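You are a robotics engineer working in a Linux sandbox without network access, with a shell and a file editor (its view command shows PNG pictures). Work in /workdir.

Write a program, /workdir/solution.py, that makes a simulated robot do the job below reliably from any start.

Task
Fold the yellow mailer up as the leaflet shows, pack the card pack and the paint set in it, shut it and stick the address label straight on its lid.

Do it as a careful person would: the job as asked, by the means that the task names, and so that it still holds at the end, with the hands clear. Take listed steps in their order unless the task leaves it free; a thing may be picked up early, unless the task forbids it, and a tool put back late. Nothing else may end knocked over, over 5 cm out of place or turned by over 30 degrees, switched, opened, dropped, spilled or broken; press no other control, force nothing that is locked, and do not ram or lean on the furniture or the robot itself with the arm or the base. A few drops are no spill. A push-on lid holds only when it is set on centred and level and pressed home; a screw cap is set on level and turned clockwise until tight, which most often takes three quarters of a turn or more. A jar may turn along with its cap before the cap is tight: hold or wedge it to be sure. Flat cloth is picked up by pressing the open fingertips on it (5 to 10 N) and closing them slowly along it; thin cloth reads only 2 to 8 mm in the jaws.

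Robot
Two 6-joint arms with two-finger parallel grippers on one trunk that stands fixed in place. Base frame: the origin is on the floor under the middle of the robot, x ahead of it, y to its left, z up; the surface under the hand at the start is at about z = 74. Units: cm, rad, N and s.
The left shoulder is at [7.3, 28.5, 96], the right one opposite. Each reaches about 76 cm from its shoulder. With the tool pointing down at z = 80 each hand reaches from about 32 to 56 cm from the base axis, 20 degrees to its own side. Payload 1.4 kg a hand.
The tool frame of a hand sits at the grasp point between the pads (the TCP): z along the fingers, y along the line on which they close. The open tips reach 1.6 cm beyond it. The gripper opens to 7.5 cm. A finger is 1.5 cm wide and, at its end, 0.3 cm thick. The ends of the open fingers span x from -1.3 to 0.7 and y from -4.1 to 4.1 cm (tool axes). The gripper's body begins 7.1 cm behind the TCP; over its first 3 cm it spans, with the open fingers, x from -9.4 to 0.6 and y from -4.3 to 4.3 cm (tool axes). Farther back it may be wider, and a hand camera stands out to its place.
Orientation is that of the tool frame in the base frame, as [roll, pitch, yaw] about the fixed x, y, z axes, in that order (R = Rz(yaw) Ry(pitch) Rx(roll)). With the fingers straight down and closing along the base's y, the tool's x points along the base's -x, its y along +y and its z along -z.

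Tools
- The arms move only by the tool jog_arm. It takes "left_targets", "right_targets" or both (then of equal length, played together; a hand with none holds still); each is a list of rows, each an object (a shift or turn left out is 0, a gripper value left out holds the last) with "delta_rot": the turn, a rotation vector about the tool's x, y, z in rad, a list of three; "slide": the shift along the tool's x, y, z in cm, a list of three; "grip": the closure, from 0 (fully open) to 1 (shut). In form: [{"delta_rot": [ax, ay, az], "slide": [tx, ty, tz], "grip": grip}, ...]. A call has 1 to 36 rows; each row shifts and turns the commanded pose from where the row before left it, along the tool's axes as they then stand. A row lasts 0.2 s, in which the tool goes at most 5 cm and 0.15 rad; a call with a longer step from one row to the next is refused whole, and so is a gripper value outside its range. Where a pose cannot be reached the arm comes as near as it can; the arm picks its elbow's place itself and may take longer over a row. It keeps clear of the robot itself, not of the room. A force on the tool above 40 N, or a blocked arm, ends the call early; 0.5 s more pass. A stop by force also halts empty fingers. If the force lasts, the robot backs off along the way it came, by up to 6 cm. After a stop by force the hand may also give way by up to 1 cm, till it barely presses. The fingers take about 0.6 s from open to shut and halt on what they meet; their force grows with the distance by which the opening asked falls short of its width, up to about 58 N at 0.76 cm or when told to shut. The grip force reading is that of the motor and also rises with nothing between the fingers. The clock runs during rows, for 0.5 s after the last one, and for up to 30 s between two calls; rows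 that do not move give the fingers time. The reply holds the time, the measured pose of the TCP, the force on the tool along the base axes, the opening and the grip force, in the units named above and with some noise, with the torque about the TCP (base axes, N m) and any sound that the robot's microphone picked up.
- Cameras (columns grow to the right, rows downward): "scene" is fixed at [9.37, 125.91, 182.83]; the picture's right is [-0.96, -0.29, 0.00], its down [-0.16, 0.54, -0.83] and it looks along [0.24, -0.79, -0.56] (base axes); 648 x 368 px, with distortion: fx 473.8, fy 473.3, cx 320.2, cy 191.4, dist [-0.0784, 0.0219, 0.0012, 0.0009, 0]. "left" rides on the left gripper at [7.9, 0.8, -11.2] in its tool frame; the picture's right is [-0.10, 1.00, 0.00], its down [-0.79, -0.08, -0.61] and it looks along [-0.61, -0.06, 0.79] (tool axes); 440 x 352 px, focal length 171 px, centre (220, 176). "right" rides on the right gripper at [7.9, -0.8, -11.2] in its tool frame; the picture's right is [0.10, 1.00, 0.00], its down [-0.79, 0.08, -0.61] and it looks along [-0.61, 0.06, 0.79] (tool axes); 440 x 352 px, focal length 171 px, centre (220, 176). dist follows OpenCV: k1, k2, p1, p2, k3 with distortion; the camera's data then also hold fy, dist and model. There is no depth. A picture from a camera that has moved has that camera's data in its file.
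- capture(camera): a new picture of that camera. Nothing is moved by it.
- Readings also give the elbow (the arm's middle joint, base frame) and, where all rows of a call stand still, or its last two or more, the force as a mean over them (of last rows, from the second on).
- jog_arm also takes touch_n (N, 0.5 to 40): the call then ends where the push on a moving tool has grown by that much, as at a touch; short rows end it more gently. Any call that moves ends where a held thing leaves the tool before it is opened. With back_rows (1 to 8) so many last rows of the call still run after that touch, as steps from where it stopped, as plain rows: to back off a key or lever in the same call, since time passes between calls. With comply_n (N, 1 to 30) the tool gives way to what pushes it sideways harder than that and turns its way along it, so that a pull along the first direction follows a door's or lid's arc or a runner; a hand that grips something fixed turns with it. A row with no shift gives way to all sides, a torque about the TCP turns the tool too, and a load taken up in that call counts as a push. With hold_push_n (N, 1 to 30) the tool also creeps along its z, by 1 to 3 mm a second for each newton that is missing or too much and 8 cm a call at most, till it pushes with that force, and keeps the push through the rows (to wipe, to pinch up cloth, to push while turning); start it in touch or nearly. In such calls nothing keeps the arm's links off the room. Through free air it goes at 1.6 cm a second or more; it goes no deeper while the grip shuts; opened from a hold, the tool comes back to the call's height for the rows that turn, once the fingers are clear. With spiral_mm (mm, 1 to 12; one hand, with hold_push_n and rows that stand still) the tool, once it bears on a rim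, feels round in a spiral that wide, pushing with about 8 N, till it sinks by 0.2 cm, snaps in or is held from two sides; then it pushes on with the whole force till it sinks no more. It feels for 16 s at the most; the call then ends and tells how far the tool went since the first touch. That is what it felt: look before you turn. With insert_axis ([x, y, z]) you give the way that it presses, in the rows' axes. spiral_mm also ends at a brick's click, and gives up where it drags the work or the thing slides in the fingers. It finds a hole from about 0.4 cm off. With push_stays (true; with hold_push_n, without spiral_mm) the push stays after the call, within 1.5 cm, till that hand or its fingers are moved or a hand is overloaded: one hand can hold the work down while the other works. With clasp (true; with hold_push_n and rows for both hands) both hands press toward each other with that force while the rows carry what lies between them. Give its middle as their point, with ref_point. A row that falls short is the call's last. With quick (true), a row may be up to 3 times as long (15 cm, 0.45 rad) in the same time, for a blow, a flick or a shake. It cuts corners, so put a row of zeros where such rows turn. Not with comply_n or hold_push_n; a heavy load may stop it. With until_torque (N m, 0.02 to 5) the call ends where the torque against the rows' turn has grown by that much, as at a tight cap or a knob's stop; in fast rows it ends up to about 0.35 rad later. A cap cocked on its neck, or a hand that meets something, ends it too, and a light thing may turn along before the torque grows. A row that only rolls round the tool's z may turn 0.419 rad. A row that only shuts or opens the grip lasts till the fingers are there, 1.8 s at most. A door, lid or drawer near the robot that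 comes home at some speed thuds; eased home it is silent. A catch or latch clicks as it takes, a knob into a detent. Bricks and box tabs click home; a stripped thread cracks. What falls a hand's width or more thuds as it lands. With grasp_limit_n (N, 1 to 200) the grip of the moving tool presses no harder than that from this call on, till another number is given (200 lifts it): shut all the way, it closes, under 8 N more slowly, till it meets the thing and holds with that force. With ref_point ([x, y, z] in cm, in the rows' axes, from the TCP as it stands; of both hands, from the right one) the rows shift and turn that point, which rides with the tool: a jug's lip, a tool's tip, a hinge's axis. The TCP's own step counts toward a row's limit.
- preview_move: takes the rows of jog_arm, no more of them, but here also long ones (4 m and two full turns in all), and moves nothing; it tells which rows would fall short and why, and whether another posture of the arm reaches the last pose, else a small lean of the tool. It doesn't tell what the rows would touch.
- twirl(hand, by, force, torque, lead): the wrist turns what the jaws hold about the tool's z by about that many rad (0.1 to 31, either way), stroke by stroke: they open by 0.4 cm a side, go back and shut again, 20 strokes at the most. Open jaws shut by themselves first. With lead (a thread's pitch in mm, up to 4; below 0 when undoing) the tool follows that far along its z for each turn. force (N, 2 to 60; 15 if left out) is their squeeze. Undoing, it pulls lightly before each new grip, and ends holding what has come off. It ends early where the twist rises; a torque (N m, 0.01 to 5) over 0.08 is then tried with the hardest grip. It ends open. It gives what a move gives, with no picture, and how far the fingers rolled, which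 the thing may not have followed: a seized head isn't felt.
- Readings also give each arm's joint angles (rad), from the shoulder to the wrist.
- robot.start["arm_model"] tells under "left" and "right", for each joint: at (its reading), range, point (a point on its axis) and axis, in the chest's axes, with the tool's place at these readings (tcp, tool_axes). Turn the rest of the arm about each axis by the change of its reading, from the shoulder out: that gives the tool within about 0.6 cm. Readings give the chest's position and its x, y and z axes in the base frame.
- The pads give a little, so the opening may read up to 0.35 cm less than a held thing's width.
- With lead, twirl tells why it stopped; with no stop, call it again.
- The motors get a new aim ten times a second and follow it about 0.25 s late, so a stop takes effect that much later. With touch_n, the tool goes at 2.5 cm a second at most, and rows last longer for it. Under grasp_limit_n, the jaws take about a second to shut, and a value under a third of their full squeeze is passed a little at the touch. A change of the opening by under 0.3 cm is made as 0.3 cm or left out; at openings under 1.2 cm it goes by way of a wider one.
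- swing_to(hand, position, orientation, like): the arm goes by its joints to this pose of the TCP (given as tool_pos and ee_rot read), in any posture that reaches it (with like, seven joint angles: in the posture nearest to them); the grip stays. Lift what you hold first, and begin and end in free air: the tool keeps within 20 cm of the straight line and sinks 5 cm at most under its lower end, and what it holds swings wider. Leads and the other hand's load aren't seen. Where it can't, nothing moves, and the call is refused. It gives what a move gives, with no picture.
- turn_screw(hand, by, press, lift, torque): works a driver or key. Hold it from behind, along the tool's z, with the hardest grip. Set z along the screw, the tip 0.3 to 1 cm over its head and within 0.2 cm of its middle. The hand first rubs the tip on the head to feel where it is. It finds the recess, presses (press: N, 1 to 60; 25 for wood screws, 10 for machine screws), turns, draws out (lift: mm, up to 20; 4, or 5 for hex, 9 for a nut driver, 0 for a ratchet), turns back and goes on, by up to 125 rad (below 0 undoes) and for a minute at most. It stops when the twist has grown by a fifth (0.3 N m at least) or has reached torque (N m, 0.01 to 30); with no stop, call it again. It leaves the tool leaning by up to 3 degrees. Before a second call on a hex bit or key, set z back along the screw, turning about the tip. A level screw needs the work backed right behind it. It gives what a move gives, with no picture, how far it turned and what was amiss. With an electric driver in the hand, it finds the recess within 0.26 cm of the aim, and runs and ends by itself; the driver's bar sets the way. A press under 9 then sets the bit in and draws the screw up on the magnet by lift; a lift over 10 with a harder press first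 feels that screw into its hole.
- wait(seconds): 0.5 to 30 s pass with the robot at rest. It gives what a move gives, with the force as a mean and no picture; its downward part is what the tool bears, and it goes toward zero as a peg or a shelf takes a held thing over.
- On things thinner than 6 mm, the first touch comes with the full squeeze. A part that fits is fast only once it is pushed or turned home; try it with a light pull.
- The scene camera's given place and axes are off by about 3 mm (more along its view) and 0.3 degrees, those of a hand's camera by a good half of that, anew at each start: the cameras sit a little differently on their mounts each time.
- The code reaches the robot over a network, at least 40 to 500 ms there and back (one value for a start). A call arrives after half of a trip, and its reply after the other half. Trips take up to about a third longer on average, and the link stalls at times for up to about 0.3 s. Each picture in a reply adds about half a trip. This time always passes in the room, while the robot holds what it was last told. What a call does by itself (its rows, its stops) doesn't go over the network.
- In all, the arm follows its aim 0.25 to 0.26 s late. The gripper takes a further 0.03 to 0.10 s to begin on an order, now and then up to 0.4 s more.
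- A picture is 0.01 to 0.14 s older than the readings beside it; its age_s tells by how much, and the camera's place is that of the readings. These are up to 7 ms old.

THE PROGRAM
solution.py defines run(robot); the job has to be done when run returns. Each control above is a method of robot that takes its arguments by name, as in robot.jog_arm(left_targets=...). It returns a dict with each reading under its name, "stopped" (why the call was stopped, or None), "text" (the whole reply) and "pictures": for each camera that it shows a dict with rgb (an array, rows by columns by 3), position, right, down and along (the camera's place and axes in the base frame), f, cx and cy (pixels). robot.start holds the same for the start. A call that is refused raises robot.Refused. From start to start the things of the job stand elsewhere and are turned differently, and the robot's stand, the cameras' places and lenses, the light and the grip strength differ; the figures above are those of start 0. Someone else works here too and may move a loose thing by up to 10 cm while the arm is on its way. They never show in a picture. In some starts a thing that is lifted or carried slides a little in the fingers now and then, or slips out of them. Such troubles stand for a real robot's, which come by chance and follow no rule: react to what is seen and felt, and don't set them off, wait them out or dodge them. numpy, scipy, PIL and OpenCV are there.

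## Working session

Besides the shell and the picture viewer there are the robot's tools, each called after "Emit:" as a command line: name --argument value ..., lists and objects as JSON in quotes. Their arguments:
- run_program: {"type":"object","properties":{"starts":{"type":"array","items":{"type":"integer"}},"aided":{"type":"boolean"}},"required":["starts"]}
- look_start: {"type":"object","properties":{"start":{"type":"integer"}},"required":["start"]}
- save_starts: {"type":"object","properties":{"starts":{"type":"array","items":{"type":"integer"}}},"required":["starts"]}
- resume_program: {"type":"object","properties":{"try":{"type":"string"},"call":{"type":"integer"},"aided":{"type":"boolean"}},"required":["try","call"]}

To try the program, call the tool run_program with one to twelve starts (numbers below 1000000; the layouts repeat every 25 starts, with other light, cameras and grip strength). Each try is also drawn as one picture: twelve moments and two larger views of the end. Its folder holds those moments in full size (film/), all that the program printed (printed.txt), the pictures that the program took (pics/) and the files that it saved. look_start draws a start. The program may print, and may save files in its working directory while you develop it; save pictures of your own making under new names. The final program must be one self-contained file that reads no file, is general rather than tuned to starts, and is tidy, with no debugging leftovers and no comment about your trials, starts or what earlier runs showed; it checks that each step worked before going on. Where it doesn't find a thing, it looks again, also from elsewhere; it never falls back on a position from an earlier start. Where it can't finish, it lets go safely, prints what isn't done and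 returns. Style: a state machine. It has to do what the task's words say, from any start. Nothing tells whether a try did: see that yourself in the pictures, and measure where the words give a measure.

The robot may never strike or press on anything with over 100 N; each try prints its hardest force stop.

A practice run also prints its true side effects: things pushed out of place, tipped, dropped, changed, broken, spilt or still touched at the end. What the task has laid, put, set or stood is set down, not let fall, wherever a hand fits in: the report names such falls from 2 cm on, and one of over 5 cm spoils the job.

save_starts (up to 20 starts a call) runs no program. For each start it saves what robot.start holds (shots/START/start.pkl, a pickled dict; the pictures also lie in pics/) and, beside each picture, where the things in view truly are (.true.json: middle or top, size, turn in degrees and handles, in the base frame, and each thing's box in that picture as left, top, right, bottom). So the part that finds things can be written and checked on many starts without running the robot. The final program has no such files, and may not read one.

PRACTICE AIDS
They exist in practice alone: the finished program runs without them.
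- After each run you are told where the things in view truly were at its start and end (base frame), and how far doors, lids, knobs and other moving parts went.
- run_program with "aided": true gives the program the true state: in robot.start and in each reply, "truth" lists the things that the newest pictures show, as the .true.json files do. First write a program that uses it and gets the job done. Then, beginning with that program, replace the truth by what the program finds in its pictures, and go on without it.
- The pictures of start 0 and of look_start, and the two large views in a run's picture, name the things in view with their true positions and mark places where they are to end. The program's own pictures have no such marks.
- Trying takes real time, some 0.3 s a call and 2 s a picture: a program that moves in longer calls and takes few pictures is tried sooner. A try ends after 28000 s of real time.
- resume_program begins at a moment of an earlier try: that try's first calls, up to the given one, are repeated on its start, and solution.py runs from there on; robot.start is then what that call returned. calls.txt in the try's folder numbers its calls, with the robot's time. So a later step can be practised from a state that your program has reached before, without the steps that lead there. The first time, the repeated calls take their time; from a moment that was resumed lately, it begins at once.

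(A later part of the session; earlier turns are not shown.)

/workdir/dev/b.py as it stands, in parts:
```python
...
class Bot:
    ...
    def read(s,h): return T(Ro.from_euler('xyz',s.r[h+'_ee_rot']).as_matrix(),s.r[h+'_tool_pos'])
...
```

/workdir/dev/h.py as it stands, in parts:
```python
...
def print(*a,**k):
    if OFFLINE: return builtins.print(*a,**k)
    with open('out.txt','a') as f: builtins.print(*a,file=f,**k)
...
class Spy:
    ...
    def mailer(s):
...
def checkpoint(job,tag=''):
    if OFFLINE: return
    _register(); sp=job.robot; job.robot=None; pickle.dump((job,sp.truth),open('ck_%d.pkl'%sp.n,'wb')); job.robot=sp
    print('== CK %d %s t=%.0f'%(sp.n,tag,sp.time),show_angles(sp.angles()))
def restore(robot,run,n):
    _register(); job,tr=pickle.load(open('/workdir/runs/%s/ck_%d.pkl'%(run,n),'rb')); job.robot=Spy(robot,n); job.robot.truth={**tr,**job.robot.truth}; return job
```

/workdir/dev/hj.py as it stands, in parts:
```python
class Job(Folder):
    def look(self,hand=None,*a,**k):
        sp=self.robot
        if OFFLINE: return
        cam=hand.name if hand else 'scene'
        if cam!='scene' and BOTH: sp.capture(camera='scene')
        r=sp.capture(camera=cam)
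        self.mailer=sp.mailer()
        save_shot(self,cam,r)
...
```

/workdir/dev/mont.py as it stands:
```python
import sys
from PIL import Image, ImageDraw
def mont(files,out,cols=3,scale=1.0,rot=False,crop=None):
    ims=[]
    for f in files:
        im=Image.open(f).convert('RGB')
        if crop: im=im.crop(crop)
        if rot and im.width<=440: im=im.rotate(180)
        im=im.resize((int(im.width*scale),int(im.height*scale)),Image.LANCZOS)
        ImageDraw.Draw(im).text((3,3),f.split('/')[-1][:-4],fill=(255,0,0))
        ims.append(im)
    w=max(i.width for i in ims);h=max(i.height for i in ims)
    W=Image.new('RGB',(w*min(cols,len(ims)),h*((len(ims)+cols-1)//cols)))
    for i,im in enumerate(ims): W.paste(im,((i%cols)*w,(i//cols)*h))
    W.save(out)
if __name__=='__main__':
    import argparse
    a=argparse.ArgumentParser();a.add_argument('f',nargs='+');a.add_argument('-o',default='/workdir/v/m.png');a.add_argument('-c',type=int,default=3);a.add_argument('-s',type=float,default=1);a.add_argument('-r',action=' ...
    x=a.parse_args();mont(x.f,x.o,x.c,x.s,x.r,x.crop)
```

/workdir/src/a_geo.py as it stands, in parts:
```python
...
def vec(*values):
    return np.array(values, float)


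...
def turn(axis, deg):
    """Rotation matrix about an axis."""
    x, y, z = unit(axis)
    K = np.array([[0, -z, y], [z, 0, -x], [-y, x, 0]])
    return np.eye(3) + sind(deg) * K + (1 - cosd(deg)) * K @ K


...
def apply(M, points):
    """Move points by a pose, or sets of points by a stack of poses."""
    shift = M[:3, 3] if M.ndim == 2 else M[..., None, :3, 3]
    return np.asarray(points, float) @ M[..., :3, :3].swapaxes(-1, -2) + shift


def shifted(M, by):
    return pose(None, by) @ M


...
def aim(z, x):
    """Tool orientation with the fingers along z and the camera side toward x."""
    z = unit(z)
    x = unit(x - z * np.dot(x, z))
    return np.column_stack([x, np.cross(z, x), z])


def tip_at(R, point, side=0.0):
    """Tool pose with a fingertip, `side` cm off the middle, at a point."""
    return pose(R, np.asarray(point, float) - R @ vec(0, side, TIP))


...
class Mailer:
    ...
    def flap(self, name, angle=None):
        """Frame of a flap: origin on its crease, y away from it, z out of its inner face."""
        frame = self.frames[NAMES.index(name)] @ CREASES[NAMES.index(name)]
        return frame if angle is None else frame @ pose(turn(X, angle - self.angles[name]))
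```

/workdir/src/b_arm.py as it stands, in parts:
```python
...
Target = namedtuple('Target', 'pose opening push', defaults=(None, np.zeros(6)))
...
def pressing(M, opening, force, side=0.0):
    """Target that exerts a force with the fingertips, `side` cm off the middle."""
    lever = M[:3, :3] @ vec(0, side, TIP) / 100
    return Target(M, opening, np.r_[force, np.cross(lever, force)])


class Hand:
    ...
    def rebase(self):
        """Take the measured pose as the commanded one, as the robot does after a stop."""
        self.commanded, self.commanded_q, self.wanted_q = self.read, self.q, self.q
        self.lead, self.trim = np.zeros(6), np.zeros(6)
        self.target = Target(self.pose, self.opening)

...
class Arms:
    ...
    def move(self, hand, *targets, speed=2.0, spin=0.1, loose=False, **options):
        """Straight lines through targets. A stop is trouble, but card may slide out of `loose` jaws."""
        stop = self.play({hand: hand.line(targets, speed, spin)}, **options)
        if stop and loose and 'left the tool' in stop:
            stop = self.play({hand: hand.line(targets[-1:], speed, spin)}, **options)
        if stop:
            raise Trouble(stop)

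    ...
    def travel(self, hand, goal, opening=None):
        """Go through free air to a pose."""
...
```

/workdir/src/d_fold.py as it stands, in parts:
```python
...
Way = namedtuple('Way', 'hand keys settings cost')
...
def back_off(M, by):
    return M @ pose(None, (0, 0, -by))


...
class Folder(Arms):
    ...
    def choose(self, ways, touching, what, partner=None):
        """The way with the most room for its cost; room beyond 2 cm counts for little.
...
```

```bash
cd /workdir; cat dev/h.py dev/hj.py dev/x5.py dev/mk dev/lg dev/o dev/lab.py
```

```text
# ======================= dev harness
import builtins, os, pickle, sys, types
np.set_printoptions(precision=2, suppress=True, linewidth=170)
CAL={1: [-0.00926, -0.00993, 0.01169, -0.03934, -0.02908, 0.07549, -0.00068, 0.00033, -0.00071, 0.08975, 0.12275, -0.22972, 0.0025, -0.01045, 0.00102, -0.48844, 0.34111, 0.36686, 0.0, 0.00123, -0.00084, 0.00912, 0.01441, 0.0054], -1: [-0.00312, -0.00151, 0.01235, 0.01452, -0.00227, -0.01853, -0.00055, -0.00209, -0.00033, 0.10462, 0.05762, 0.2576, -0.00373, -0.02199, 0.00616, 0.95048, 0.142, 0.32079, 0.0, 0.00088, -0.00039, 0.00841, 0.0115, 0.00685]}
OFFLINE='/runs/' not in os.getcwd()
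START=0 if OFFLINE else int(os.getcwd().split('start')[-1]); VAR=START//25
def print(*a,**k):
    if OFFLINE: return builtins.print(*a,**k)
    with open('out.txt','a') as f: builtins.print(*a,file=f,**k)
TN={'front wall':'front','back wall':'back','lid':'lid','tuck flap':'tuck'}
for _s,_w in((1,'right'),(-1,'left')):
    for _a,_b in(('front ear','front ear'),('back ear','back ear'),('lid wing','wing'),('outer wall','outer'),('wall top','rim'),('inner wall','inner')): TN[_w+' '+_a]=(_b,_s)
def short(n): return n[:2] if isinstance(n,str) else 'LR'[n[1]>0]+''.join(w[0] for w in n[0].split())
def show_angles(A): return ' '.join('%s=%.0f'%(short(n),v) for n,v in A.items() if abs(v)>1.4)
class Spy:
    "counts calls, keeps the newest truth, logs"
    def __init__(s,robot,n=0):
        s.robot=robot; s.n=n; s.start=robot.start; s.Refused=robot.Refused; s.truth={}; s.job=None; s.fresh={}; s.time=0; s.note(robot.start)
    def note(s,r):
        s.last=r; s.time=r.get('time',s.time); s.fresh={t['name']:t for t in r.get('truth',[])}; s.truth.update(s.fresh)
    def __getattr__(s,name):
        f=getattr(s.robot,name)
        def g(**k):
            r=f(**k); s.n+=1; s.note(r); return r
        return g
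    def angles(s,fresh=False): return {TN[n[14:]]:t['now'] for n,t in (s.fresh if fresh else s.truth).items() if 'now' in t and n[14:] in TN}
    def mailer(s):
        t=s.truth['yellow mailer']; m=Mailer(flat_pose(*t['centre'][:2],t['yaw']),s.angles())
        P=[(TN[n[14:]],u['centre']) for n,u in s.fresh.items() if 'now' in u]
        if len(P)>3 and t['tilt']<2:
            c=lambda n:np.r_[(PANELS[n][3].min(0)+PANELS[n][3].max(0))/2,.15]
            L=np.array([apply(inv(m.place)@m.frames[NAMES.index(n)],c(n)) for n,_ in P])[:,:2]; W=np.array([p for _,p in P])[:,:2]
            L=L-L.mean(0); W=W-W.mean(0); yaw=np.degrees(np.arctan2((L[:,0]*W[:,1]-L[:,1]*W[:,0]).sum(),(L*W).sum()))
            m=m.but({'place':flat_pose(*t['centre'][:2],t['yaw']+np.clip(wrap(yaw-t['yaw']),-.5,.5))})
        return m
_play=Arms.play
VERBOSE=True
def _logged(self,paths,**o):
    stop=_play(self,paths,**o); sp=self.robot; r=sp.last
    if VERBOSE or stop:
        B=self.mailer.place if self.mailer else np.eye(4); out='#%d %.0fs'%(sp.n,sp.time)
        for h in paths:
            M=h.pose; W=paths[h][-1].pose
            out+=' %s %s miss %s %.1f° F %s o%.2f'%(h.name[0],apply(inv(B)@M,(0,0,TIP)).round(1),(B[:3,:3].T@(apply(M,(0,0,TIP))-apply(W,(0,0,TIP)))).round(2),np.degrees(distance(M,W)[1]),(B[:3,:3].T@r[h.name+'_wrist_force']).round(),h.opening)
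            d=distance(h.commanded,h.read)
            if d[0]>3: out+=' lag%.1f/%.2f'%d
        extra=[l for l in r['text'].split('\n') if not l.startswith(('left','right','chest','time','truth','stopped')) or 'short' in l]
        A=sp.angles(True); old=getattr(self,'_shown',{}); ch={n:v for n,v in A.items() if abs(v-old.get(n,0))>1.5}; self._shown={**old,**ch}
        out+=' '+' '.join('%s=%.0f'%(short(n),v) for n,v in ch.items())
        t=sp.fresh.get('yellow mailer')
        if t:
            D=inv(B)@flat_pose(*t['centre'][:2],t['yaw'],t['centre'][2]-.15)
            if np.linalg.norm(D[:3,3])>.25 or abs(yaw_of(D))>1.1 or t['tilt']>1: out+=' |box %.1f %.1f %.1f %.0f° t%.0f'%(*D[:3,3],yaw_of(D),t['tilt'])
        print(' '.join(out.split()).replace(' miss ',' m').replace('. ',' ').replace('.]',']').replace('[ ','['),stop or '',*extra)
    return stop
Arms.play=_logged
def _register():
    m=types.ModuleType('sol'); sys.modules['sol']=m
    for k,v in list(globals().items()):
        if isinstance(v,type) and v.__module__ in(__name__,'sol'): v.__module__='sol'; setattr(m,k,v)
def checkpoint(job,tag=''):
    if OFFLINE: return
    _register(); sp=job.robot; job.robot=None; pickle.dump((job,sp.truth),open('ck_%d.pkl'%sp.n,'wb')); job.robot=sp
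    print('== CK %d %s t=%.0f'%(sp.n,tag,sp.time),show_angles(sp.angles()))
def restore(robot,run,n):
    _register(); job,tr=pickle.load(open('/workdir/runs/%s/ck_%d.pkl'%(run,n),'rb')); job.robot=Spy(robot,n); job.robot.truth={**tr,**job.robot.truth}; return job

class Job(Folder):
    def look(self,hand=None,*a,**k):
        sp=self.robot
        if OFFLINE: return
        cam=hand.name if hand else 'scene'
        if cam!='scene' and BOTH: sp.capture(camera='scene')
        r=sp.capture(camera=cam)
        self.mailer=sp.mailer()
        save_shot(self,cam,r)
def save_shot(job,cam,r):
    sp=job.robot
    pickle.dump(dict(cam=cam,pic=r['pictures'][cam],truth=dict(sp.truth),fresh=list(sp.fresh),hands={s:(h.q,h.opening,h.load,h.read) for s,h in job.hands.items()}),open('shot_%03d.pkl'%sp.n,'wb'))
def fresh_job(robot):
    job=Job(Spy(robot)); sp=job.robot
    for s,h in job.hands.items(): h.errors=np.array(CAL[s]); h.rebase()
    if OFFLINE: sp.truth.update(TRUTH)
    job.mailer=sp.mailer(); T=sp.truth
    L=flat_pose(*T['address label']['centre'][:2],T['address label']['yaw'])
    job.obstacles['feeder']=block(L@pose(None,(0,2.6,0)),(12,14.4,7.5))
    a,b=T['card pack'],T['paint set']
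    job.obstacles['goods']=block(flat_pose(*((vec(*a['centre'])+b['centre'])/2)[:2],a['yaw']-3.5),(13,21,2.9))
    return job
def run(robot):
    try: main(robot)
    except Trouble as e: print('TROUBLE',e)

_choose=Folder.choose
QUIET=False; BOTH=True
def eases(self,w,touching,partner):
    P=np.array([k[0] for k in w.keys]); o=self.other(w.hand); p=o.balls() if partner is None and o.busy else partner
    return np.minimum(w.hand.room(P),self.clearance(w.hand,P,np.array([k[1] for k in w.keys]),np.array([k[2].frames for k in w.keys]),touching,p)),p
def _ch(self,ways,touching,what,partner=None):
    if QUIET: return _choose(self,ways,touching,what,partner)
    try: w=_choose(self,ways,touching,what,partner)
    except Trouble:
        w=max(ways,key=lambda w:eases(self,w,touching,partner)[0].min()); e,p=eases(self,w,touching,partner); j=int(np.argmin(e)); print('  best',e.round(1),w.hand.name,desc(w.settings),why(self,w.hand,*w.keys[j],touching,p)); raise
    e,p=eases(self,w,touching,partner); j=int(np.argmin(e))
    print(' >',what,w.hand.name,desc(w.settings),'cost %.1f'%w.cost,'k%d'%j,why(self,w.hand,*w.keys[j],touching,p)); return w
def why(self,hand,M,o,m,touching,partner):
    q,mg=inverse(hand.side,M); q=q-hand.errors[:6]; r=np.minimum(q-LIMITS[:,0],LIMITS[:,1]-q); out=[(20*(r.min()-.06),'j%d'%(r.argmin()+1)),(2*mg-1.2,'reach')]
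    C=arm_balls(hand.side,M,o); F=FINGERS
    for n,ob in self.obstacles.items():
        g=outside(ob,C)-RADII
        if n in touching: g[:F]=99
        out.append((g.min(),'%s/%s'%(n,ball(g.argmin()))))
    g=panel_gaps(m.frames,C)-RADII; g[np.array([n in touching for n in NAMES])|('table' in touching)&(m.frames[:,2,2]>.995),:F]=99; a,b=np.unravel_index(g.argmin(),g.shape); out.append((g.min(),'%s/%s'%(short(NAMES[a]),ball(b))))
    if partner is not None: out.append(((cdist(C,partner.reshape(-1,3))-RADII[:,None]-np.resize(RADII,partner.size//3)).min()-1,'other'))
    return ' '.join('%s:%.1f'%(n,v) for v,n in sorted(out)[:2])
def ball(i):
    F=2*len(FINGER)
    return 'finger%d'%(i%len(FINGER)) if i<F else 'body' if i<F+10 else 'cam' if i<F+14 else 'link%d'%(i-F-14)
def desc(s):
    if isinstance(s,np.ndarray) and s.shape==(4,4) and abs(s[2,2])>.5: return 'xy %.1f %.1f yaw %.0f tilt %.0f'%(s[0,3],s[1,3],yaw_of(s),np.degrees(np.arccos(abs(s[2,2]))))
    if isinstance(s,np.ndarray) and s.shape==(4,4): return 'at %.1f %.1f slant %.0f f%d'%(s[0,3],s[1,3],np.degrees(np.arctan2(-s[0,2],-s[1,2])),np.sign(np.cross(Z,s[:3,2])@s[:3,0]))
    if isinstance(s,np.ndarray) and s.shape==(3,3): return 'yaw %.0f tilt %.0f'%(yaw_of(s),np.degrees(np.arccos(abs(s[2,2]))))
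    if isinstance(s,dict): return ' '.join('%s=%.0f'%(short(n),v) for n,v in s.items() if n!='place')
    if isinstance(s,(tuple,list)): return '('+', '.join(desc(x) for x in s)+')'
    return str(s)
Folder.choose=_ch

def done(job,h,tag):
    job.look(h); print(' =>',tag,show_angles(job.mailer.angles),job.mailer.place[:2,3],round(yaw_of(job.mailer.place))); checkpoint(job,tag)
def s_flip(job,hs,n,A,need):
    f=job.plan_flip(n,hs,A); job.arrive(f,OPEN)
    for k in range(6):
        if job.mailer.angles[n]>need: break
        job.flip(n,f); job.look(f.hand); print(' flip',job.mailer.angles[n])
        if OFFLINE: job.mailer=job.mailer.but({n:21})
    checkpoint(job,'flipped')
def s_carry(job,hs,*p):
    w=job.plan_pinch('front',hs,[-4.5,4.5],[[{'place':flat_pose(*p)},{'front':a}] for a in (120,110,100)]); job.pinch('front',w); h=w.hand
    job.lead(h,w.settings[-1][:1],press=1); job.lead(h,w.settings[-1][1:],press=6); job.relax(h,['front'],3); job.let_go(h); done(job,h,'carried')
def s_pre(job,h,n,A,need):
    s_flip(job,[h],n,A,15)
    if job.mailer.angles[n]>need: return
    w=job.plan_pinch(n,[h],A,[[{n:a}] for a in (140,132,124,116)]); job.pinch(n,w)
    job.lead(h,w.settings[-1],press=5); job.relax(h,[n],3); job.let_go(h); done(job,h,'led')
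def held(job,h,plan): return plan() if job.mailer.angles['outer',h.side]>80 else job.steadied(h,plan)
def sweeps(s): return [('front',160,(-4*s,4.8),76),(('front ear',s),148,(-.4*s,4),80),(('back ear',s),152,(0,4),82)]
def s_sweeps(job,h,s):
    for n,a,spot,need in sweeps(s):
        for k in range(2):
            if job.mailer.angles[n]<need: job.sweep(n,held(job,h,lambda:job.plan_sweep(n,h,a,spot))); done(job,h,'swept')
def s_nudge(job,h,s):
    job.sweep('front',held(job,h,lambda:job.plan_sweep('front',h,97,(-4*s,4.8)))); done(job,h,'nudged')
def s_lift(job,h,s):
    o,i=('outer',s),('inner',s)
    w=held(job,h,lambda:job.plan_pinch(i,[h],[0,2*s,-2*s],[[{o:48,i:t-48},{o:96,i:t-96}] for t in (120,108,96)],slants=[s*a for a in (0,12,25,35,45)])); job.pinch(i,w)
    job.lead(h,w.settings[-1]); job.relax(h,[o,i]); job.let_go(h); done(job,h,'lifted')
def p_hoist(job,h,s):
    e=('back ear',s); b0=job.mailer.angles['back']
    return job.plan_pinch(e,[h],[s,0],[[{'back':b}] for b in (95,87,79,71,62,54) if b0+35<b<b0+65 or b0>37 and b==95],depth=2.8,slants=[-s*a for a in (0,10,20,30,40,50)])
def s_brace(job,h,s):
    w=job.plan_pinch('front',[h],[-5*s],[[{'front':89}]],slants=[-s*a for a in (15,25)]); job.pinch('front',w); job.lead(h,w.settings[-1],press=3); job.lead(h,[{}],press=10); checkpoint(job,'braced')
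def s_hoist(job,h,s):
    e=('back ear',s); o=job.other(h)
    for k in range(5):
        w=p_hoist(job,h,s); job.pinch(e,w)
        if w.settings[-1][0]['back']>90: break
        job.lead(h,w.settings[-1],press=3); job.relax(h,['back',e],2); job.let_go(h); done(job,h,'hoisted')
    job.lead(h,[{}],press=4); job.relax(o,['front'],2); job.let_go(o); job.park(o)
    job.lead(h,w.settings[-1],press=4); job.lead(h,[{'back':97}],press=9); job.mailer=job.mailer.but({'back':90}); checkpoint(job,'back up')
def s_roll(job,h,s):
    job.roll(s,job.plan_roll(h,s)); o=job.other(h); done(job,h,'squeezed')
    if not OFFLINE and job.mailer.angles['outer',s]<80: raise Trouble('stop')
    job.let_go(o)
    done(job,h,'rolled')
    if not OFFLINE: raise Trouble('stop')
    if OFFLINE: job.mailer=job.mailer.but({(p,s):90 for p in ('outer','rim','inner','front ear','back ear')})
PLAN=[eval('lambda j,L,R:'+c) for c in """s_flip(j,[L,R],'front',[-4.5,4.5,-7,7],20);s_carry(j,[L,R],39,0,-90)
s_pre(j,R,('back ear',1),[0,1,-1],50);s_pre(j,L,('back ear',-1),[0,1,-1],50);s_pre(j,R,('inner',1),[0,2,-2],55);s_pre(j,L,('inner',-1),[0,2,-2],55)
s_sweeps(j,R,1);s_lift(j,R,1);j.lift_off(L);s_brace(j,R,1);s_hoist(j,L,-1)
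s_roll(j,R,1);s_sweeps(j,L,-1);s_lift(j,L,-1);s_roll(j,L,-1);j.let_go(L);done(j,L,'box')""".replace('\n',';').split(';')]
PLANS={0:PLAN,1:PLAN}
FROM=('041_start1',276,11)
def main(robot):
    job=restore(robot,*FROM[:2]) if FROM and not OFFLINE else fresh_job(robot); L,R=job.hands[1],job.hands[-1]
    for f in PLANS[VAR][FROM[2] if FROM and not OFFLINE else 0:]: f(job,L,R)
#!/bin/bash
cd /workdir; cat src/a_geo.py src/b_arm.py src/d_fold.py dev/h.py dev/hj.py "$@" > solution.py; python3 -c "import ast;ast.parse(open('solution.py').read())"
#!/bin/bash
# lg run [from-pattern]
sed -n "/${2:-.}/,\$p" /workdir/runs/$1/out.txt | grep -v '^#.* o[0-9.]* $' | grep -v '^== CK.*XX' | cut -c1-150
#!/bin/bash
cd /workdir/dev; python3 offrun.py src/a_geo.py src/b_arm.py src/d_fold.py dev/h.py dev/hj.py dev/$1 2>&1 | grep -v '^#' | cut -c1-260
from off import *
g=load('src/a_geo.py','src/b_arm.py','src/d_fold.py',*([f for f in ('src/e_pack.py',) if os.path.exists('/workdir/'+f)]),'dev/h.py','dev/hj.py'); globals().update({k:v for k,v in g.items() if not k.startswith('__')})
def mk(st=1,at=(39,0,-90),**A):
    g['TRUTH']=truth(st); job=fresh_job(Fake(g,st)); N={short(n):n for n in NAMES}
    if at: job.mailer=Mailer(flat_pose(*at),{N[k]:v for k,v in A.items()})
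    return job,job.hands[1],job.hands[-1]
def explain(f,key,n=12):
    "best way for each value of key(settings)"
    old=Folder.choose
    def ch(self,ways,touching,what,partner=None):
        G={}
        for w in ways: G.setdefault((w.hand.name[0],key(w.settings)),[]).append(w)
        for k,W in list(G.items())[:n]:
            w=max(W,key=lambda w:min(eases(self,w,touching,partner)[0].min(),2)-w.cost); e,p=eases(self,w,touching,partner); j=int(np.argmin(e))
            print(k,desc(w.settings),'k%d'%j,why(self,w.hand,*w.keys[j],touching,p))
    Folder.choose=ch
    try: f()
    finally: Folder.choose=old
```

```bash
cd /workdir; ls runs | tail -5; ls runs/043_start1 runs/043_start1/pics | head -60; dev/lg 043_start1 | tail -40
```

```text
039_start1
040_start1
041_start1
042_start1
043_start1
runs/043_start1:
calls.txt
ck_299.pkl
ck_302.pkl
film
film.png
out.txt
pics
printed.txt
shot_279.pkl
shot_299.pkl
shot_302.pkl
solution.py

runs/043_start1/pics:
323_scene.json
323_scene.png
324_right.json
324_right.png
344_scene.json
344_scene.png
345_right.json
345_right.png
347_scene.json
347_scene.png
348_right.json
348_right.png
 > roll a side wall right (35, 50) cost 1.4 k7 fr/finger7:2.4 trunk/cam:6.0
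#277 424s r [19.5 -3 9.9] m[0.1 -0.13 0.05] 0.5° F [1 -0 2] o3.26 |box 0.2 -0.2 -0.1 0° t0 
#281 427s r [14 0.2 7.6] m[0.06 0.2 0.4 ] 0.4° F [2 -2 2] o4.55 Ri=53 Rr=0 Ro=54 
#282 428s r [11.4 -0.1 6.4] m[-0.1 -0.05 0.14] 0.3° F [1 -0 4] o4.56 Rr=4 Ri=84 Ro=61 
#283 429s r [10.4 -0.1 6 ] m[0.08 -0.08 -0.09] 0.6° F [1 -1 3] o4.56 Ri=90 Ro=67 
#284 430s r [9.2 0.1 5.8] m[0.05 0.06 0.05] 0.5° F [1 0 4] o4.28 Ri=93 Ro=75 Rw=-2 
#285 432s r [8.6 0.1 5.5] m[0.21 0.08 0.05] 0.3° F [3 -0 -0] o4.58 Ri=97 Ro=80 
#286 433s r [8.2 0.2 5.1] m[0.52 0.19 0.17] 0.6° F [3 -1 1] o4.58 Ri=102 Ro=82 
#287 434s r [8.2 0.2 4.8] m[0.32 0.24 0.22] 0.7° F [5 0 1] o3.84 Rr=6 Ri=115 Ro=84 
#288 435s r [8.1 0.2 4.6] m[0.09 0.21 0.51] 0.8° F [5 1 2] o3.32 Rr=4 Ri=123 
#289 436s r [8.1 0.2 4.5] m[-0.16 0.23 0.7 ] 1.2° F [3 -2 5] o2.95 Ri=130 Ro=87 Rw=0 
#290 437s r [8 0.2 4.6] m[-0.47 0.24 1.11] 2.2° F [4 -1 9] o2.83 lag4.5/0.15 
#291 439s r [8 0.2 4.6] m[-0.76 0.21 1.39] 2.3° F [3 -1 14] o2.72 lag6.4/0.20 Ri=133 Rw=4 
#292 440s r [8 0.1 4.6] m[-1.09 0.14 1.55] 3.4° F [3 -3 19] o2.65 lag8.5/0.28 Rr=1 Ri=136 Rw=6 
#293 441s r [8.2 0.3 4.6] m[-0.88 0.32 1.59] 3.1° F [2 -5 13] o2.32 lag3.9/0.12 Rr=-8 Ri=146 Ro=90 Rw=10 
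#294 444s r [8.3 0.3 4.6] m[-0.82 0.31 1.53] 2.1° F [1 -4 19] o1.83 lag6.8/0.21 Rr=3 Ri=144 Rw=19 
#295 446s r [8.6 0.4 4.6] m[-0.46 0.36 1.54] 1.3° F [3 -3 20] o1.26 lag6.7/0.20 Rr=28 Ri=135 Rw=5 
#296 449s r [8.8 0.4 4.5] m[-0.29 0.37 1.41] 1.1° F [0 -4 17] o0.98 lag6.6/0.20 Rr=44 Ri=128 
#297 451s r [8.8 0.4 4.3] m[-0.26 0.37 1.28] 1.0° F [2 -2 17] o0.80 lag6.5/0.20 Rr=55 Ri=124 
 => squeezed fr=86 ba=92 Rfe=90 Rbe=90 Rw=5 Ro=90 Rr=55 Ri=124 Lfe=-8 Lbe=64 Li=69 [39.7 -0.3] -92
== CK 299 squeezed t=451 Lfe=-8 fr=86 Li=69 Lbe=64 ba=92 Ri=124 Rr=55 Rfe=90 Ro=90 Rbe=90 Rw=5
#300 454s l [-12.9 -2.2 6.8] m[0.23 0.16 0.08] 0.3° F [0 2 -2] o3.02 fr=86 
 => rolled fr=86 ba=92 Rfe=90 Rbe=90 Rw=5 Ro=90 Rr=56 Ri=123 Lfe=-8 Lbe=63 Li=69 [39.7 -0.3] -92
== CK 302 rolled t=454 Lfe=-8 fr=86 Li=69 Lbe=63 ba=92 Ri=123 Rr=56 Rfe=90 Ro=90 Rbe=90 Rw=5
TROUBLE stop
```

View /workdir/start0/pics/000_scene.png

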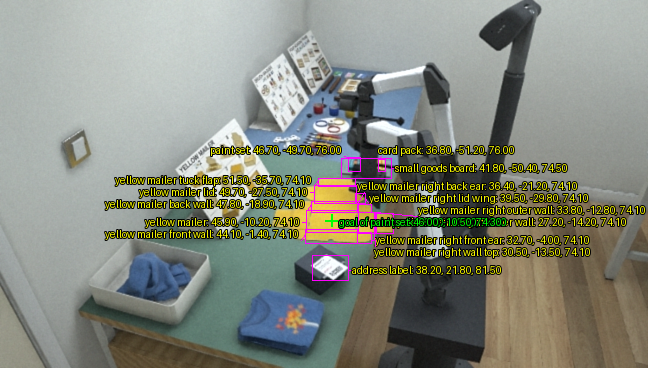

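```bash
cd /workdir; python3 dev/mont.py runs/043_start1/pics/345_right.png runs/043_start1/pics/348_right.png -s 1.6 -c 2 -o v/a.png; ls runs/043_start1/film
```

```text
00_420s.png
01_420s.png
02_424s.png
03_424s.png
04_446s.png
05_446s.png
06_451s.png
07_451s.png
08_454s.png
09_454s.png
10_454s.png
11_454s.png
```

View /workdir/v/a.png

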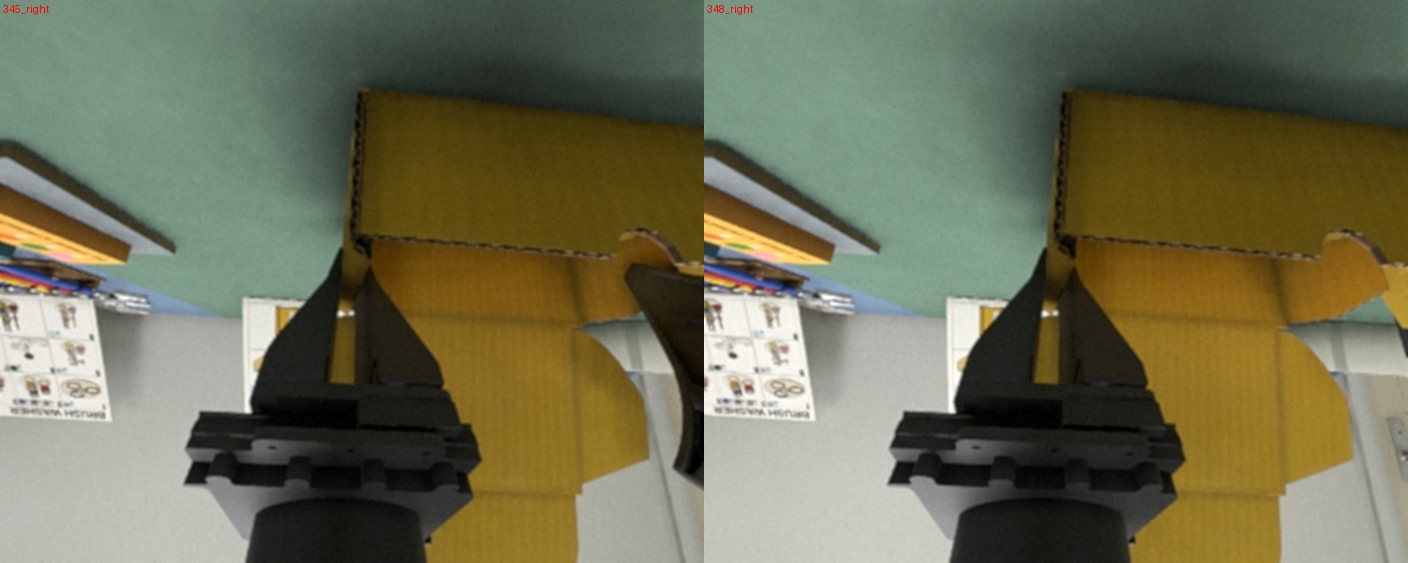

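View /workdir/runs/043_start1/film.png

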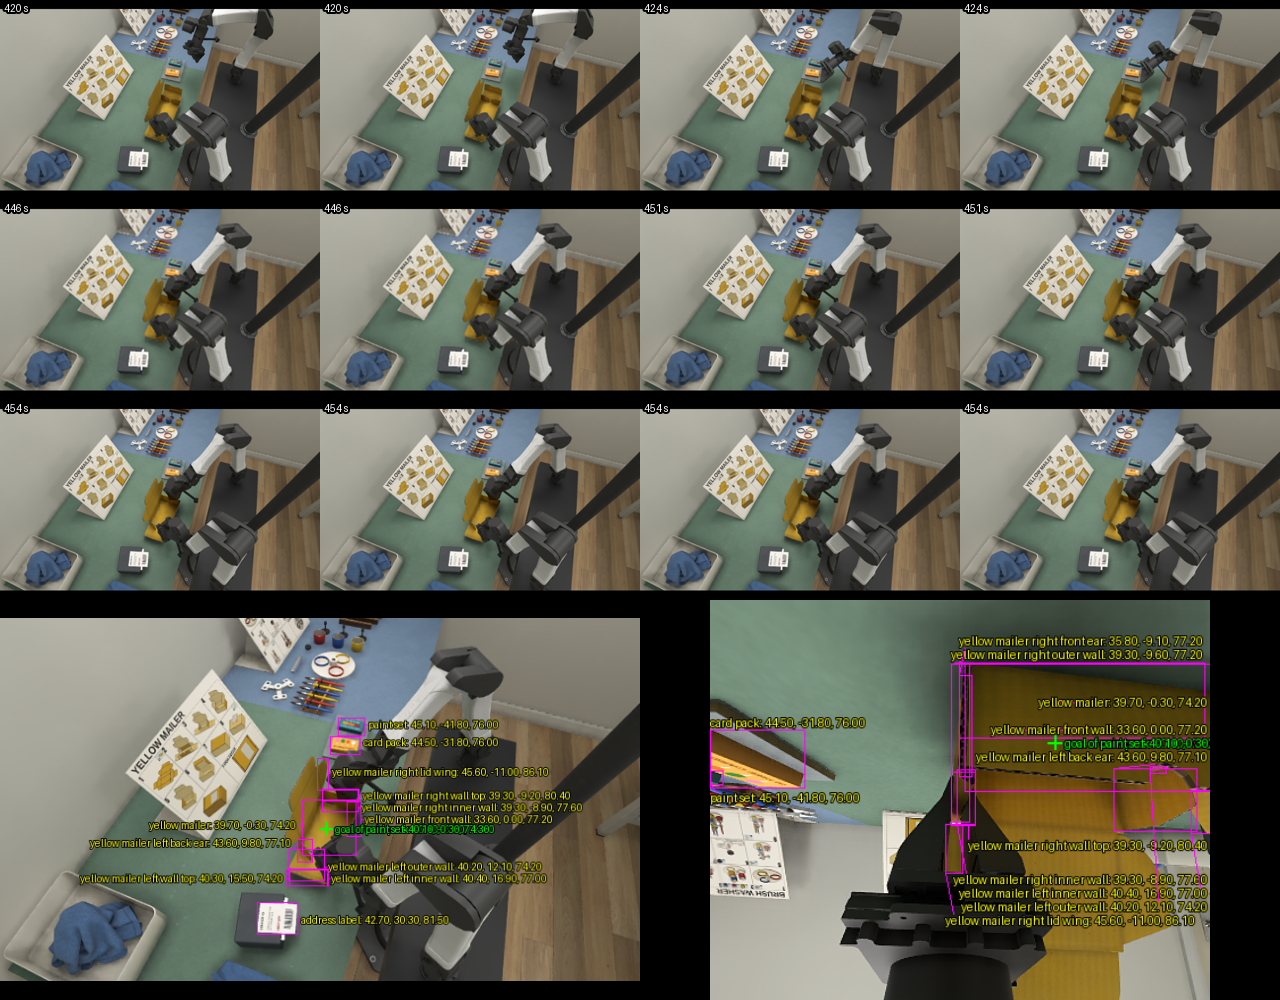

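```bash
cd /workdir; cat > dev/x8.py <<'EOF'

def wall_pose(job,s,slant,z,y=0,lean=0,x=8.98):
    m=job.mailer
    R=m.flap(('outer',s),0)[:3,:3]@turn(X,-lean)@turn(Y,slant*s)@aim(-Z,s*X)
    return tip_at(R,apply(m.place,(x*s,y,z)))
def hold(job,h,M,o,f,n=8,**k): job.move(h,*[pressing(M,o,-f*Z)]*n,loose=True,**k)
def v0(job,L,R):
    M=R.pose
    for k in range(6): hold(job,R,M,0,8)
def deeper(job,R,z,slant=35,y=0):
    M=R.pose; job.move(R,Target(M,0),Target(M,1.8),Target(M,1.8),loose=True); job.look(R)
    M=wall_pose(job,1,slant,z,y)
    job.move(R,Target(M,1.8),pressing(M,1.8,-3*Z),speed=.5,loose=True)
    return M
def v1(job,L,R):
    M=deeper(job,R,2.2)
    for k in range(4): hold(job,R,M,0,9)
    job.look(R)
def v2(job,L,R):
    M=R.pose
    for k in range(5):
        hold(job,R,M,1.25,9,5); hold(job,R,shifted(M,-.3*k*Z),0,9,6)
    job.look(R)
def v3(job,L,R):
    M=R.pose; R.rebase(); hold(job,R,M,1.0,2,4)
    ways=[]
    for y,ahead,inward,roll in product((2.5,3.5,4.3),(0,.2,.4),(.3,.5,.7,1),range(-120,121,30)):
        Q=aim(vec(ahead,-inward,-1),turn(Z,roll)@-X); P=tip_at(Q,apply(job.mailer.place,(8.8,y,6.8)))
        ways.append(Way(L,[(shifted(back_off(P,3),1*Z),0,job.mailer),(P,0,job.mailer)],(y,ahead,inward,roll),np.hypot(ahead,inward)))
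    w=job.choose(ways,[(p,1) for p in('outer','rim','inner','back ear','front ear')],'press'); job.travel(L,w.keys[0][0],0); P=w.keys[1][0]
    job.move(L,P,speed=.7)
    for f in (6,12,18,24): hold(job,L,P,0,f,5); hold(job,R,M,1.0,2,2)
    job.look(L)
def v4(job,L,R):
    M=deeper(job,R,3.5)
    hold(job,R,M,0,6)
    for lean in (-8,-16,-24,0): 
        P=wall_pose(job,1,35,3.5,0,lean); job.move(R,pressing(P,0,-6*Z),loose=True); hold(job,R,P,0,6,4)
    job.look(R)
def v5(job,L,R):
    M=deeper(job,R,3.5)
    P=wall_pose(job,1,55,2.8,2.5); job.move(R,Target(P,1.6),speed=.6,spin=.05,loose=True)
    P=wall_pose(job,1,55,1.8,3); job.move(R,Target(P,1.3),speed=.3,loose=True)
    for f in (3,6,9): hold(job,R,P,1.1,f,5)
    hold(job,R,P,0,9)
    job.look(R)
def main(robot):
    job=restore(robot,'043_start1',302); L,R=job.hands[1],job.hands[-1]
    [v0,v1,v2,v3,v4,v5][VAR](job,L,R); checkpoint(job,'end')
EOF
dev/mk dev/x8.py; tail -5 runs/043_start1/calls.txt; head -5 runs/043_start1/calls.txt
```

```text
298 451.1 s capture
299 451.3 s capture
300 454.0 s jog_arm
301 454.1 s capture
302 454.3 s capture
1 2.1 s jog_arm
2 7.6 s jog_arm
3 7.7 s capture
4 7.9 s capture
5 9.2 s jog_arm
```

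```bash
cd /workdir; cat >> dev/h.py <<'EOF'
def next_variant():
    "successive runs take successive entries of dev/queue"
    q=open('/workdir/dev/queue').read().split(); open('/workdir/dev/queue','w').write(' '.join(q[1:])); print('VARIANT',q[0]); return q[0]
EOF
sed -i 's/\[v0,v1,v2,v3,v4,v5\]\[VAR\](job,L,R)/globals()[next_variant()](job,L,R)/' dev/x8.py; dev/mk dev/x8.py; echo "v1 v3 v5 v2 v4" > dev/queue
```

```text
(no output)
```

Emit:
resume_program --try "043_start1" --call 302 --aided true

```text
start 1: the program ran to its end; ended at 468 s after 10 calls; force stops 0; side effects: parcel right side is still touched; parcel right inner is still touched; picture: runs/044_start1/film.png
truly, at the start (base frame, cm): yellow mailer middle [36.7, 1.4, 74.1], turned -88.0 degrees; card pack middle [44.5, -31.8, 76.0], turned -172.0 degrees; yellow mailer inside top [37.1, 1.4, 74.3], turned -88.0 degrees; paint set middle [45.1, -41.8, 76.0], turned -179.0 degrees; address label middle [42.7, 30.3, 81.5], turned -73.0 degrees; yellow mailer left front ear middle [27.6, 12.8, 74.1], turned to -0.0 degrees (shut 90.0, open 0.0); yellow mailer left outer wall middle [36.4, 13.8, 74.1], turned to -0.0 degrees (shut 90.0, open 0.0); yellow mailer left wall top middle [36.3, 17.2, 74.1], turned to 0.0 degrees (shut 90.0, open 0.0); yellow mailer front wall middle [27.8, 1.2, 74.1], turned to 0.0 degrees (shut 90.0, open 0.0); yellow mailer left inner wall middle [36.2, 20.5, 74.1], turned to 0.0 degrees (shut 90.0, open 0.0); yellow mailer left back ear middle [45.2, 13.3, 74.1], turned to 0.0 degrees (shut 90.0, open 0.0); yellow mailer back wall middle [45.7, 1.7, 74.1], turned to -0.0 degrees (shut 90.0, open 0.0); yellow mailer right inner wall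 middle [37.2, -17.7, 74.1], turned to 0.0 degrees (shut 90.0, open 0.0); yellow mailer right wall top middle [37.1, -14.3, 74.1], turned to 0.0 degrees (shut 90.0, open 0.0); yellow mailer right front ear middle [28.2, -10.4, 74.1], turned to -0.0 degrees (shut 90.0, open 0.0); yellow mailer right outer wall middle [37.1, -11.0, 74.1], turned to -0.0 degrees (shut 90.0, open 0.0)
truly, at the end (base frame, cm): yellow mailer middle [39.7, -0.5, 74.2], turned -92.0 degrees; card pack middle [44.5, -31.8, 76.0], turned -172.0 degrees; yellow mailer inside top [40.1, -0.6, 74.4], turned -92.0 degrees; paint set middle [45.1, -41.8, 76.0], turned -179.0 degrees; address label middle [42.7, 30.3, 81.5], turned -73.0 degrees; yellow mailer right inner wall middle [39.4, -9.3, 77.6], turned to 122.1 degrees (shut 90.0, open 0.0); yellow mailer right outer wall middle [39.3, -9.9, 77.2], turned to 90.5 degrees (shut 90.0, open 0.0); yellow mailer right wall top middle [39.4, -9.6, 80.4], turned to 57.3 degrees (shut 90.0, open 0.0); yellow mailer right front ear middle [35.7, -9.4, 77.3], turned to 89.9 degrees (shut 90.0, open 0.0); yellow mailer left front ear middle [33.5, 11.2, 77.2], turned to -8.2 degrees (shut 90.0, open 0.0); yellow mailer left inner wall middle [40.3, 16.6, 77.2], turned to 68.7 degrees (shut 90.0, open 0.0); yellow mailer left outer wall middle [40.1, 11.8, 74.3], turned to 0.1 degrees (shut 90.0, open 0.0); yellow mailer left wall top middle [40.2, 15.2, 74.4], turned to -0.5 degrees (shut 90.0, open 0.0); yellow mailer left back ear middle [44.0, 9.5, 77.5], turned to 62.5 degrees (shut 90.0, open 0.0); yellow mailer front wall middle [33.4, -0.4, 77.2], turned to 83.5 degrees (shut 90.0, open 0.0); yellow mailer back wall middle [46.0, -0.8, 77.3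], turned to 81.7 degrees (shut 90.0, open 0.0)
truly, parts that move: yellow mailer left front ear turns from 90 (shut) to 0 (open) degrees: -0 at the start, -8.3 to -0 on the way, -8.2 at the end; yellow mailer left outer wall turns from 90 (shut) to 0 (open) degrees: -0 at the start, -0 to 0.2 on the way, 0.1 at the end; yellow mailer left wall top turns from 90 (shut) to 0 (open) degrees: 0 at the start, -0.5 to 0 on the way, -0.5 at the end; yellow mailer front wall turns from 90 (shut) to 0 (open) degrees: 0 at the start, 0 to 86.2 on the way, 83.5 at the end; yellow mailer left inner wall turns from 90 (shut) to 0 (open) degrees: 0 at the start, 0 to 69 on the way, 68.7 at the end; yellow mailer left back ear turns from 90 (shut) to 0 (open) degrees: 0 at the start, 0 to 63.9 on the way, 62.5 at the end; yellow mailer back wall turns from 90 (shut) to 0 (open) degrees: -0 at the start, -0 to 92.1 on the way, 81.7 at the end; yellow mailer right inner wall turns from 90 (shut) to 0 (open) degrees: 0 at the start, 0 to 146.2 on the way, 122.1 at the end
```

```bash
cd /workdir; cat runs/044_start1/out.txt
```

```text
VARIANT v1
#303 456s r [8.8 0.2 4.5] m[-0.05 -0.01 0.14] 0.4° F [1 -1 -1] o1.82 Rr=42 Ri=117 fr=84 ba=80 |box 0.3 -0.2 0.0 -0° t0 
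#306 458s r [8.6 0.7 3.1] m[-0.36 0.72 0.89] 1.9° F [-1 0 5] o1.83 lag3.2/0.10 Ri=122 
#307 461s r [8.9 0.6 2.9] m[-0.07 0.61 0.66] 1.4° F [1 -0 10] o0.81 lag6.0/0.19 Rr=56 
#308 463s r [8.9 0.6 2.9] m[-0.07 0.61 0.66] 1.4° F [0 0 10] o0.81 lag6.0/0.19 
#309 465s r [8.9 0.6 2.9] m[-0.07 0.61 0.66] 1.4° F [-0 0 10] o0.81 lag6.0/0.19 
#310 468s r [8.9 0.6 2.9] m[-0.07 0.61 0.66] 1.4° F [1 -1 12] o0.81 lag6.0/0.19 ba=82 
== CK 312 end t=468 Lfe=-8 fr=84 Li=69 Lbe=62 ba=82 Ri=122 Rr=57 Rfe=90 Ro=90 Rbe=90 Rw=5
```

Emit:
resume_program --try "043_start1" --call 302 --aided true

```text
start 1: the program ran to its end; ended at 456 s after 1 calls; force stops 0; side effects: parcel right side is still touched; parcel right inner is still touched; picture: runs/045_start1/film.png
truly, at the start (base frame, cm): yellow mailer middle [36.7, 1.4, 74.1], turned -88.0 degrees; card pack middle [44.5, -31.8, 76.0], turned -172.0 degrees; yellow mailer inside top [37.1, 1.4, 74.3], turned -88.0 degrees; paint set middle [45.1, -41.8, 76.0], turned -179.0 degrees; address label middle [42.7, 30.3, 81.5], turned -73.0 degrees; yellow mailer left front ear middle [27.6, 12.8, 74.1], turned to -0.0 degrees (shut 90.0, open 0.0); yellow mailer left outer wall middle [36.4, 13.8, 74.1], turned to -0.0 degrees (shut 90.0, open 0.0); yellow mailer left wall top middle [36.3, 17.2, 74.1], turned to 0.0 degrees (shut 90.0, open 0.0); yellow mailer front wall middle [27.8, 1.2, 74.1], turned to 0.0 degrees (shut 90.0, open 0.0); yellow mailer left inner wall middle [36.2, 20.5, 74.1], turned to 0.0 degrees (shut 90.0, open 0.0); yellow mailer left back ear middle [45.2, 13.3, 74.1], turned to 0.0 degrees (shut 90.0, open 0.0); yellow mailer back wall middle [45.7, 1.7, 74.1], turned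 to -0.0 degrees (shut 90.0, open 0.0); yellow mailer right inner wall middle [37.2, -17.7, 74.1], turned to 0.0 degrees (shut 90.0, open 0.0); yellow mailer right wall top middle [37.1, -14.3, 74.1], turned to 0.0 degrees (shut 90.0, open 0.0); yellow mailer right front ear middle [28.2, -10.4, 74.1], turned to -0.0 degrees (shut 90.0, open 0.0); yellow mailer right outer wall middle [37.1, -11.0, 74.1], turned to -0.0 degrees (shut 90.0, open 0.0)
truly, at the end (base frame, cm): yellow mailer middle [38.4, -1.5, 74.1], turned -92.0 degrees; card pack middle [44.5, -31.8, 76.0], turned -172.0 degrees; yellow mailer inside top [38.8, -1.6, 74.3], turned -92.0 degrees; paint set middle [45.1, -41.8, 76.0], turned -179.0 degrees; address label middle [42.7, 30.3, 81.5], turned -73.0 degrees; yellow mailer right inner wall middle [38.0, -10.1, 77.7], turned to 123.6 degrees (shut 90.0, open 0.0); yellow mailer right outer wall middle [38.0, -10.8, 77.2], turned to 90.5 degrees (shut 90.0, open 0.0); yellow mailer right front ear middle [34.4, -10.4, 77.3], turned to 90.0 degrees (shut 90.0, open 0.0); yellow mailer right wall top middle [38.0, -10.5, 80.5], turned to 52.8 degrees (shut 90.0, open 0.0); yellow mailer right back ear middle [41.8, -10.7, 77.4], turned to 90.0 degrees (shut 90.0, open 0.0); yellow mailer left inner wall middle [39.0, 15.7, 76.9], turned to 68.5 degrees (shut 90.0, open 0.0); yellow mailer left front ear middle [32.3, 10.3, 77.0], turned to -8.2 degrees (shut 90.0, open 0.0); yellow mailer left wall top middle [39.0, 14.2, 74.2], turned to -0.5 degrees (shut 90.0, open 0.0); yellow mailer left outer wall middle [38.9, 10.8, 74.2], turned to 0.1 degrees (shut 90.0, open 0.0); yellow mailer left back ear middle [42.8, 8.5, 77.4], turned to 62.4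 degrees (shut 90.0, open 0.0); yellow mailer front wall middle [32.2, -1.3, 77.2], turned to 84.3 degrees (shut 90.0, open 0.0)
truly, parts that move: yellow mailer left front ear turns from 90 (shut) to 0 (open) degrees: -0 at the start, -8.2 to -0 on the way, -8.2 at the end; yellow mailer left outer wall turns from 90 (shut) to 0 (open) degrees: -0 at the start, -0 to 0.2 on the way, 0.1 at the end; yellow mailer left wall top turns from 90 (shut) to 0 (open) degrees: 0 at the start, -0.5 to 0 on the way, -0.5 at the end; yellow mailer front wall turns from 90 (shut) to 0 (open) degrees: 0 at the start, 0 to 86.2 on the way, 84.3 at the end; yellow mailer left inner wall turns from 90 (shut) to 0 (open) degrees: 0 at the start, 0 to 68.9 on the way, 68.5 at the end; yellow mailer left back ear turns from 90 (shut) to 0 (open) degrees: 0 at the start, 0 to 62.8 on the way, 62.4 at the end; yellow mailer back wall turns from 90 (shut) to 0 (open) degrees: -0 at the start, -0 to 80.9 on the way, 80.9 at the end; yellow mailer right inner wall turns from 90 (shut) to 0 (open) degrees: 0 at the start, 0 to 123.7 on the way, 123.6 at the end
```

Emit:
resume_program --try "043_start1" --call 302 --aided true

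```text
start 1: the program ran to its end; ended at 474 s after 14 calls; force stops 0; side effects: parcel right side is still touched; parcel right inner is still touched; parcel front is still touched; picture: runs/046_start1/film.png
truly, at the start (base frame, cm): yellow mailer middle [36.7, 1.4, 74.1], turned -88.0 degrees; card pack middle [44.5, -31.8, 76.0], turned -172.0 degrees; yellow mailer inside top [37.1, 1.4, 74.3], turned -88.0 degrees; paint set middle [45.1, -41.8, 76.0], turned -179.0 degrees; address label middle [42.7, 30.3, 81.5], turned -73.0 degrees; yellow mailer left front ear middle [27.6, 12.8, 74.1], turned to -0.0 degrees (shut 90.0, open 0.0); yellow mailer left outer wall middle [36.4, 13.8, 74.1], turned to -0.0 degrees (shut 90.0, open 0.0); yellow mailer left wall top middle [36.3, 17.2, 74.1], turned to 0.0 degrees (shut 90.0, open 0.0); yellow mailer front wall middle [27.8, 1.2, 74.1], turned to 0.0 degrees (shut 90.0, open 0.0); yellow mailer left inner wall middle [36.2, 20.5, 74.1], turned to 0.0 degrees (shut 90.0, open 0.0); yellow mailer left back ear middle [45.2, 13.3, 74.1], turned to 0.0 degrees (shut 90.0, open 0.0); yellow mailer back wall middle [45.7, 1.7, 74.1], turned to -0.0 degrees (shut 90.0, open 0.0); yellow mailer right inner wall middle [37.2, -17.7, 74.1], turned to 0.0 degrees (shut 90.0, open 0.0); yellow mailer right wall top middle [37.1, -14.3, 74.1], turned to 0.0 degrees (shut 90.0, open 0.0); yellow mailer right front ear middle [28.2, -10.4, 74.1], turned to -0.0 degrees (shut 90.0, open 0.0); yellow mailer right outer wall middle [37.1, -11.0, 74.1], turned to -0.0 degrees (shut 90.0, open 0.0)
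truly, at the end (base frame, cm): yellow mailer middle [42.7, -0.4, 74.2], turned -92.0 degrees; card pack middle [44.5, -31.8, 76.0], turned -172.0 degrees; yellow mailer inside top [43.1, -0.4, 74.3], turned -92.0 degrees; paint set middle [45.1, -41.8, 76.0], turned -179.0 degrees; address label middle [42.7, 30.3, 81.5], turned -73.0 degrees; yellow mailer right outer wall middle [42.4, -9.7, 77.2], turned to 90.4 degrees (shut 90.0, open 0.0); yellow mailer right inner wall middle [42.4, -9.1, 77.6], turned to 121.9 degrees (shut 90.0, open 0.0); yellow mailer right front ear middle [38.7, -9.3, 77.4], turned to 89.9 degrees (shut 90.0, open 0.0); yellow mailer right wall top middle [42.4, -9.4, 80.4], turned to 57.5 degrees (shut 90.0, open 0.0); yellow mailer left front ear middle [36.3, 11.3, 77.0], turned to -8.2 degrees (shut 90.0, open 0.0); yellow mailer left inner wall middle [43.1, 16.8, 77.0], turned to 68.3 degrees (shut 90.0, open 0.0); yellow mailer left outer wall middle [43.0, 12.0, 74.2], turned to 0.0 degrees (shut 90.0, open 0.0); yellow mailer left wall top middle [43.1, 15.4, 74.2], turned to -0.5 degrees (shut 90.0, open 0.0); yellow mailer front wall middle [36.3, -0.3, 77.2], turned to 81.8 degrees (shut 90.0, open 0.0); yellow mailer left back ear middle [47.0, 9.7, 77.4], turned to 62.3 degrees (shut 90.0, open 0.0); yellow mailer back wall middle [49.0, -0.6, 77.2], turned to 81.7 degrees (shut 90.0, open 0.0)
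truly, parts that move: yellow mailer left front ear turns from 90 (shut) to 0 (open) degrees: -0 at the start, -8.2 to -0 on the way, -8.2 at the end; yellow mailer left outer wall turns from 90 (shut) to 0 (open) degrees: -0 at the start, -0 to 0.2 on the way, 0 at the end; yellow mailer left wall top turns from 90 (shut) to 0 (open) degrees: 0 at the start, -0.5 to 0 on the way, -0.5 at the end; yellow mailer front wall turns from 90 (shut) to 0 (open) degrees: 0 at the start, 0 to 86.2 on the way, 81.8 at the end; yellow mailer left inner wall turns from 90 (shut) to 0 (open) degrees: 0 at the start, 0 to 68.9 on the way, 68.3 at the end; yellow mailer left back ear turns from 90 (shut) to 0 (open) degrees: 0 at the start, 0 to 62.8 on the way, 62.3 at the end; yellow mailer back wall turns from 90 (shut) to 0 (open) degrees: -0 at the start, -0 to 81.7 on the way, 81.7 at the end; yellow mailer right inner wall turns from 90 (shut) to 0 (open) degrees: 0 at the start, 0 to 122.8 on the way, 121.9 at the end
```

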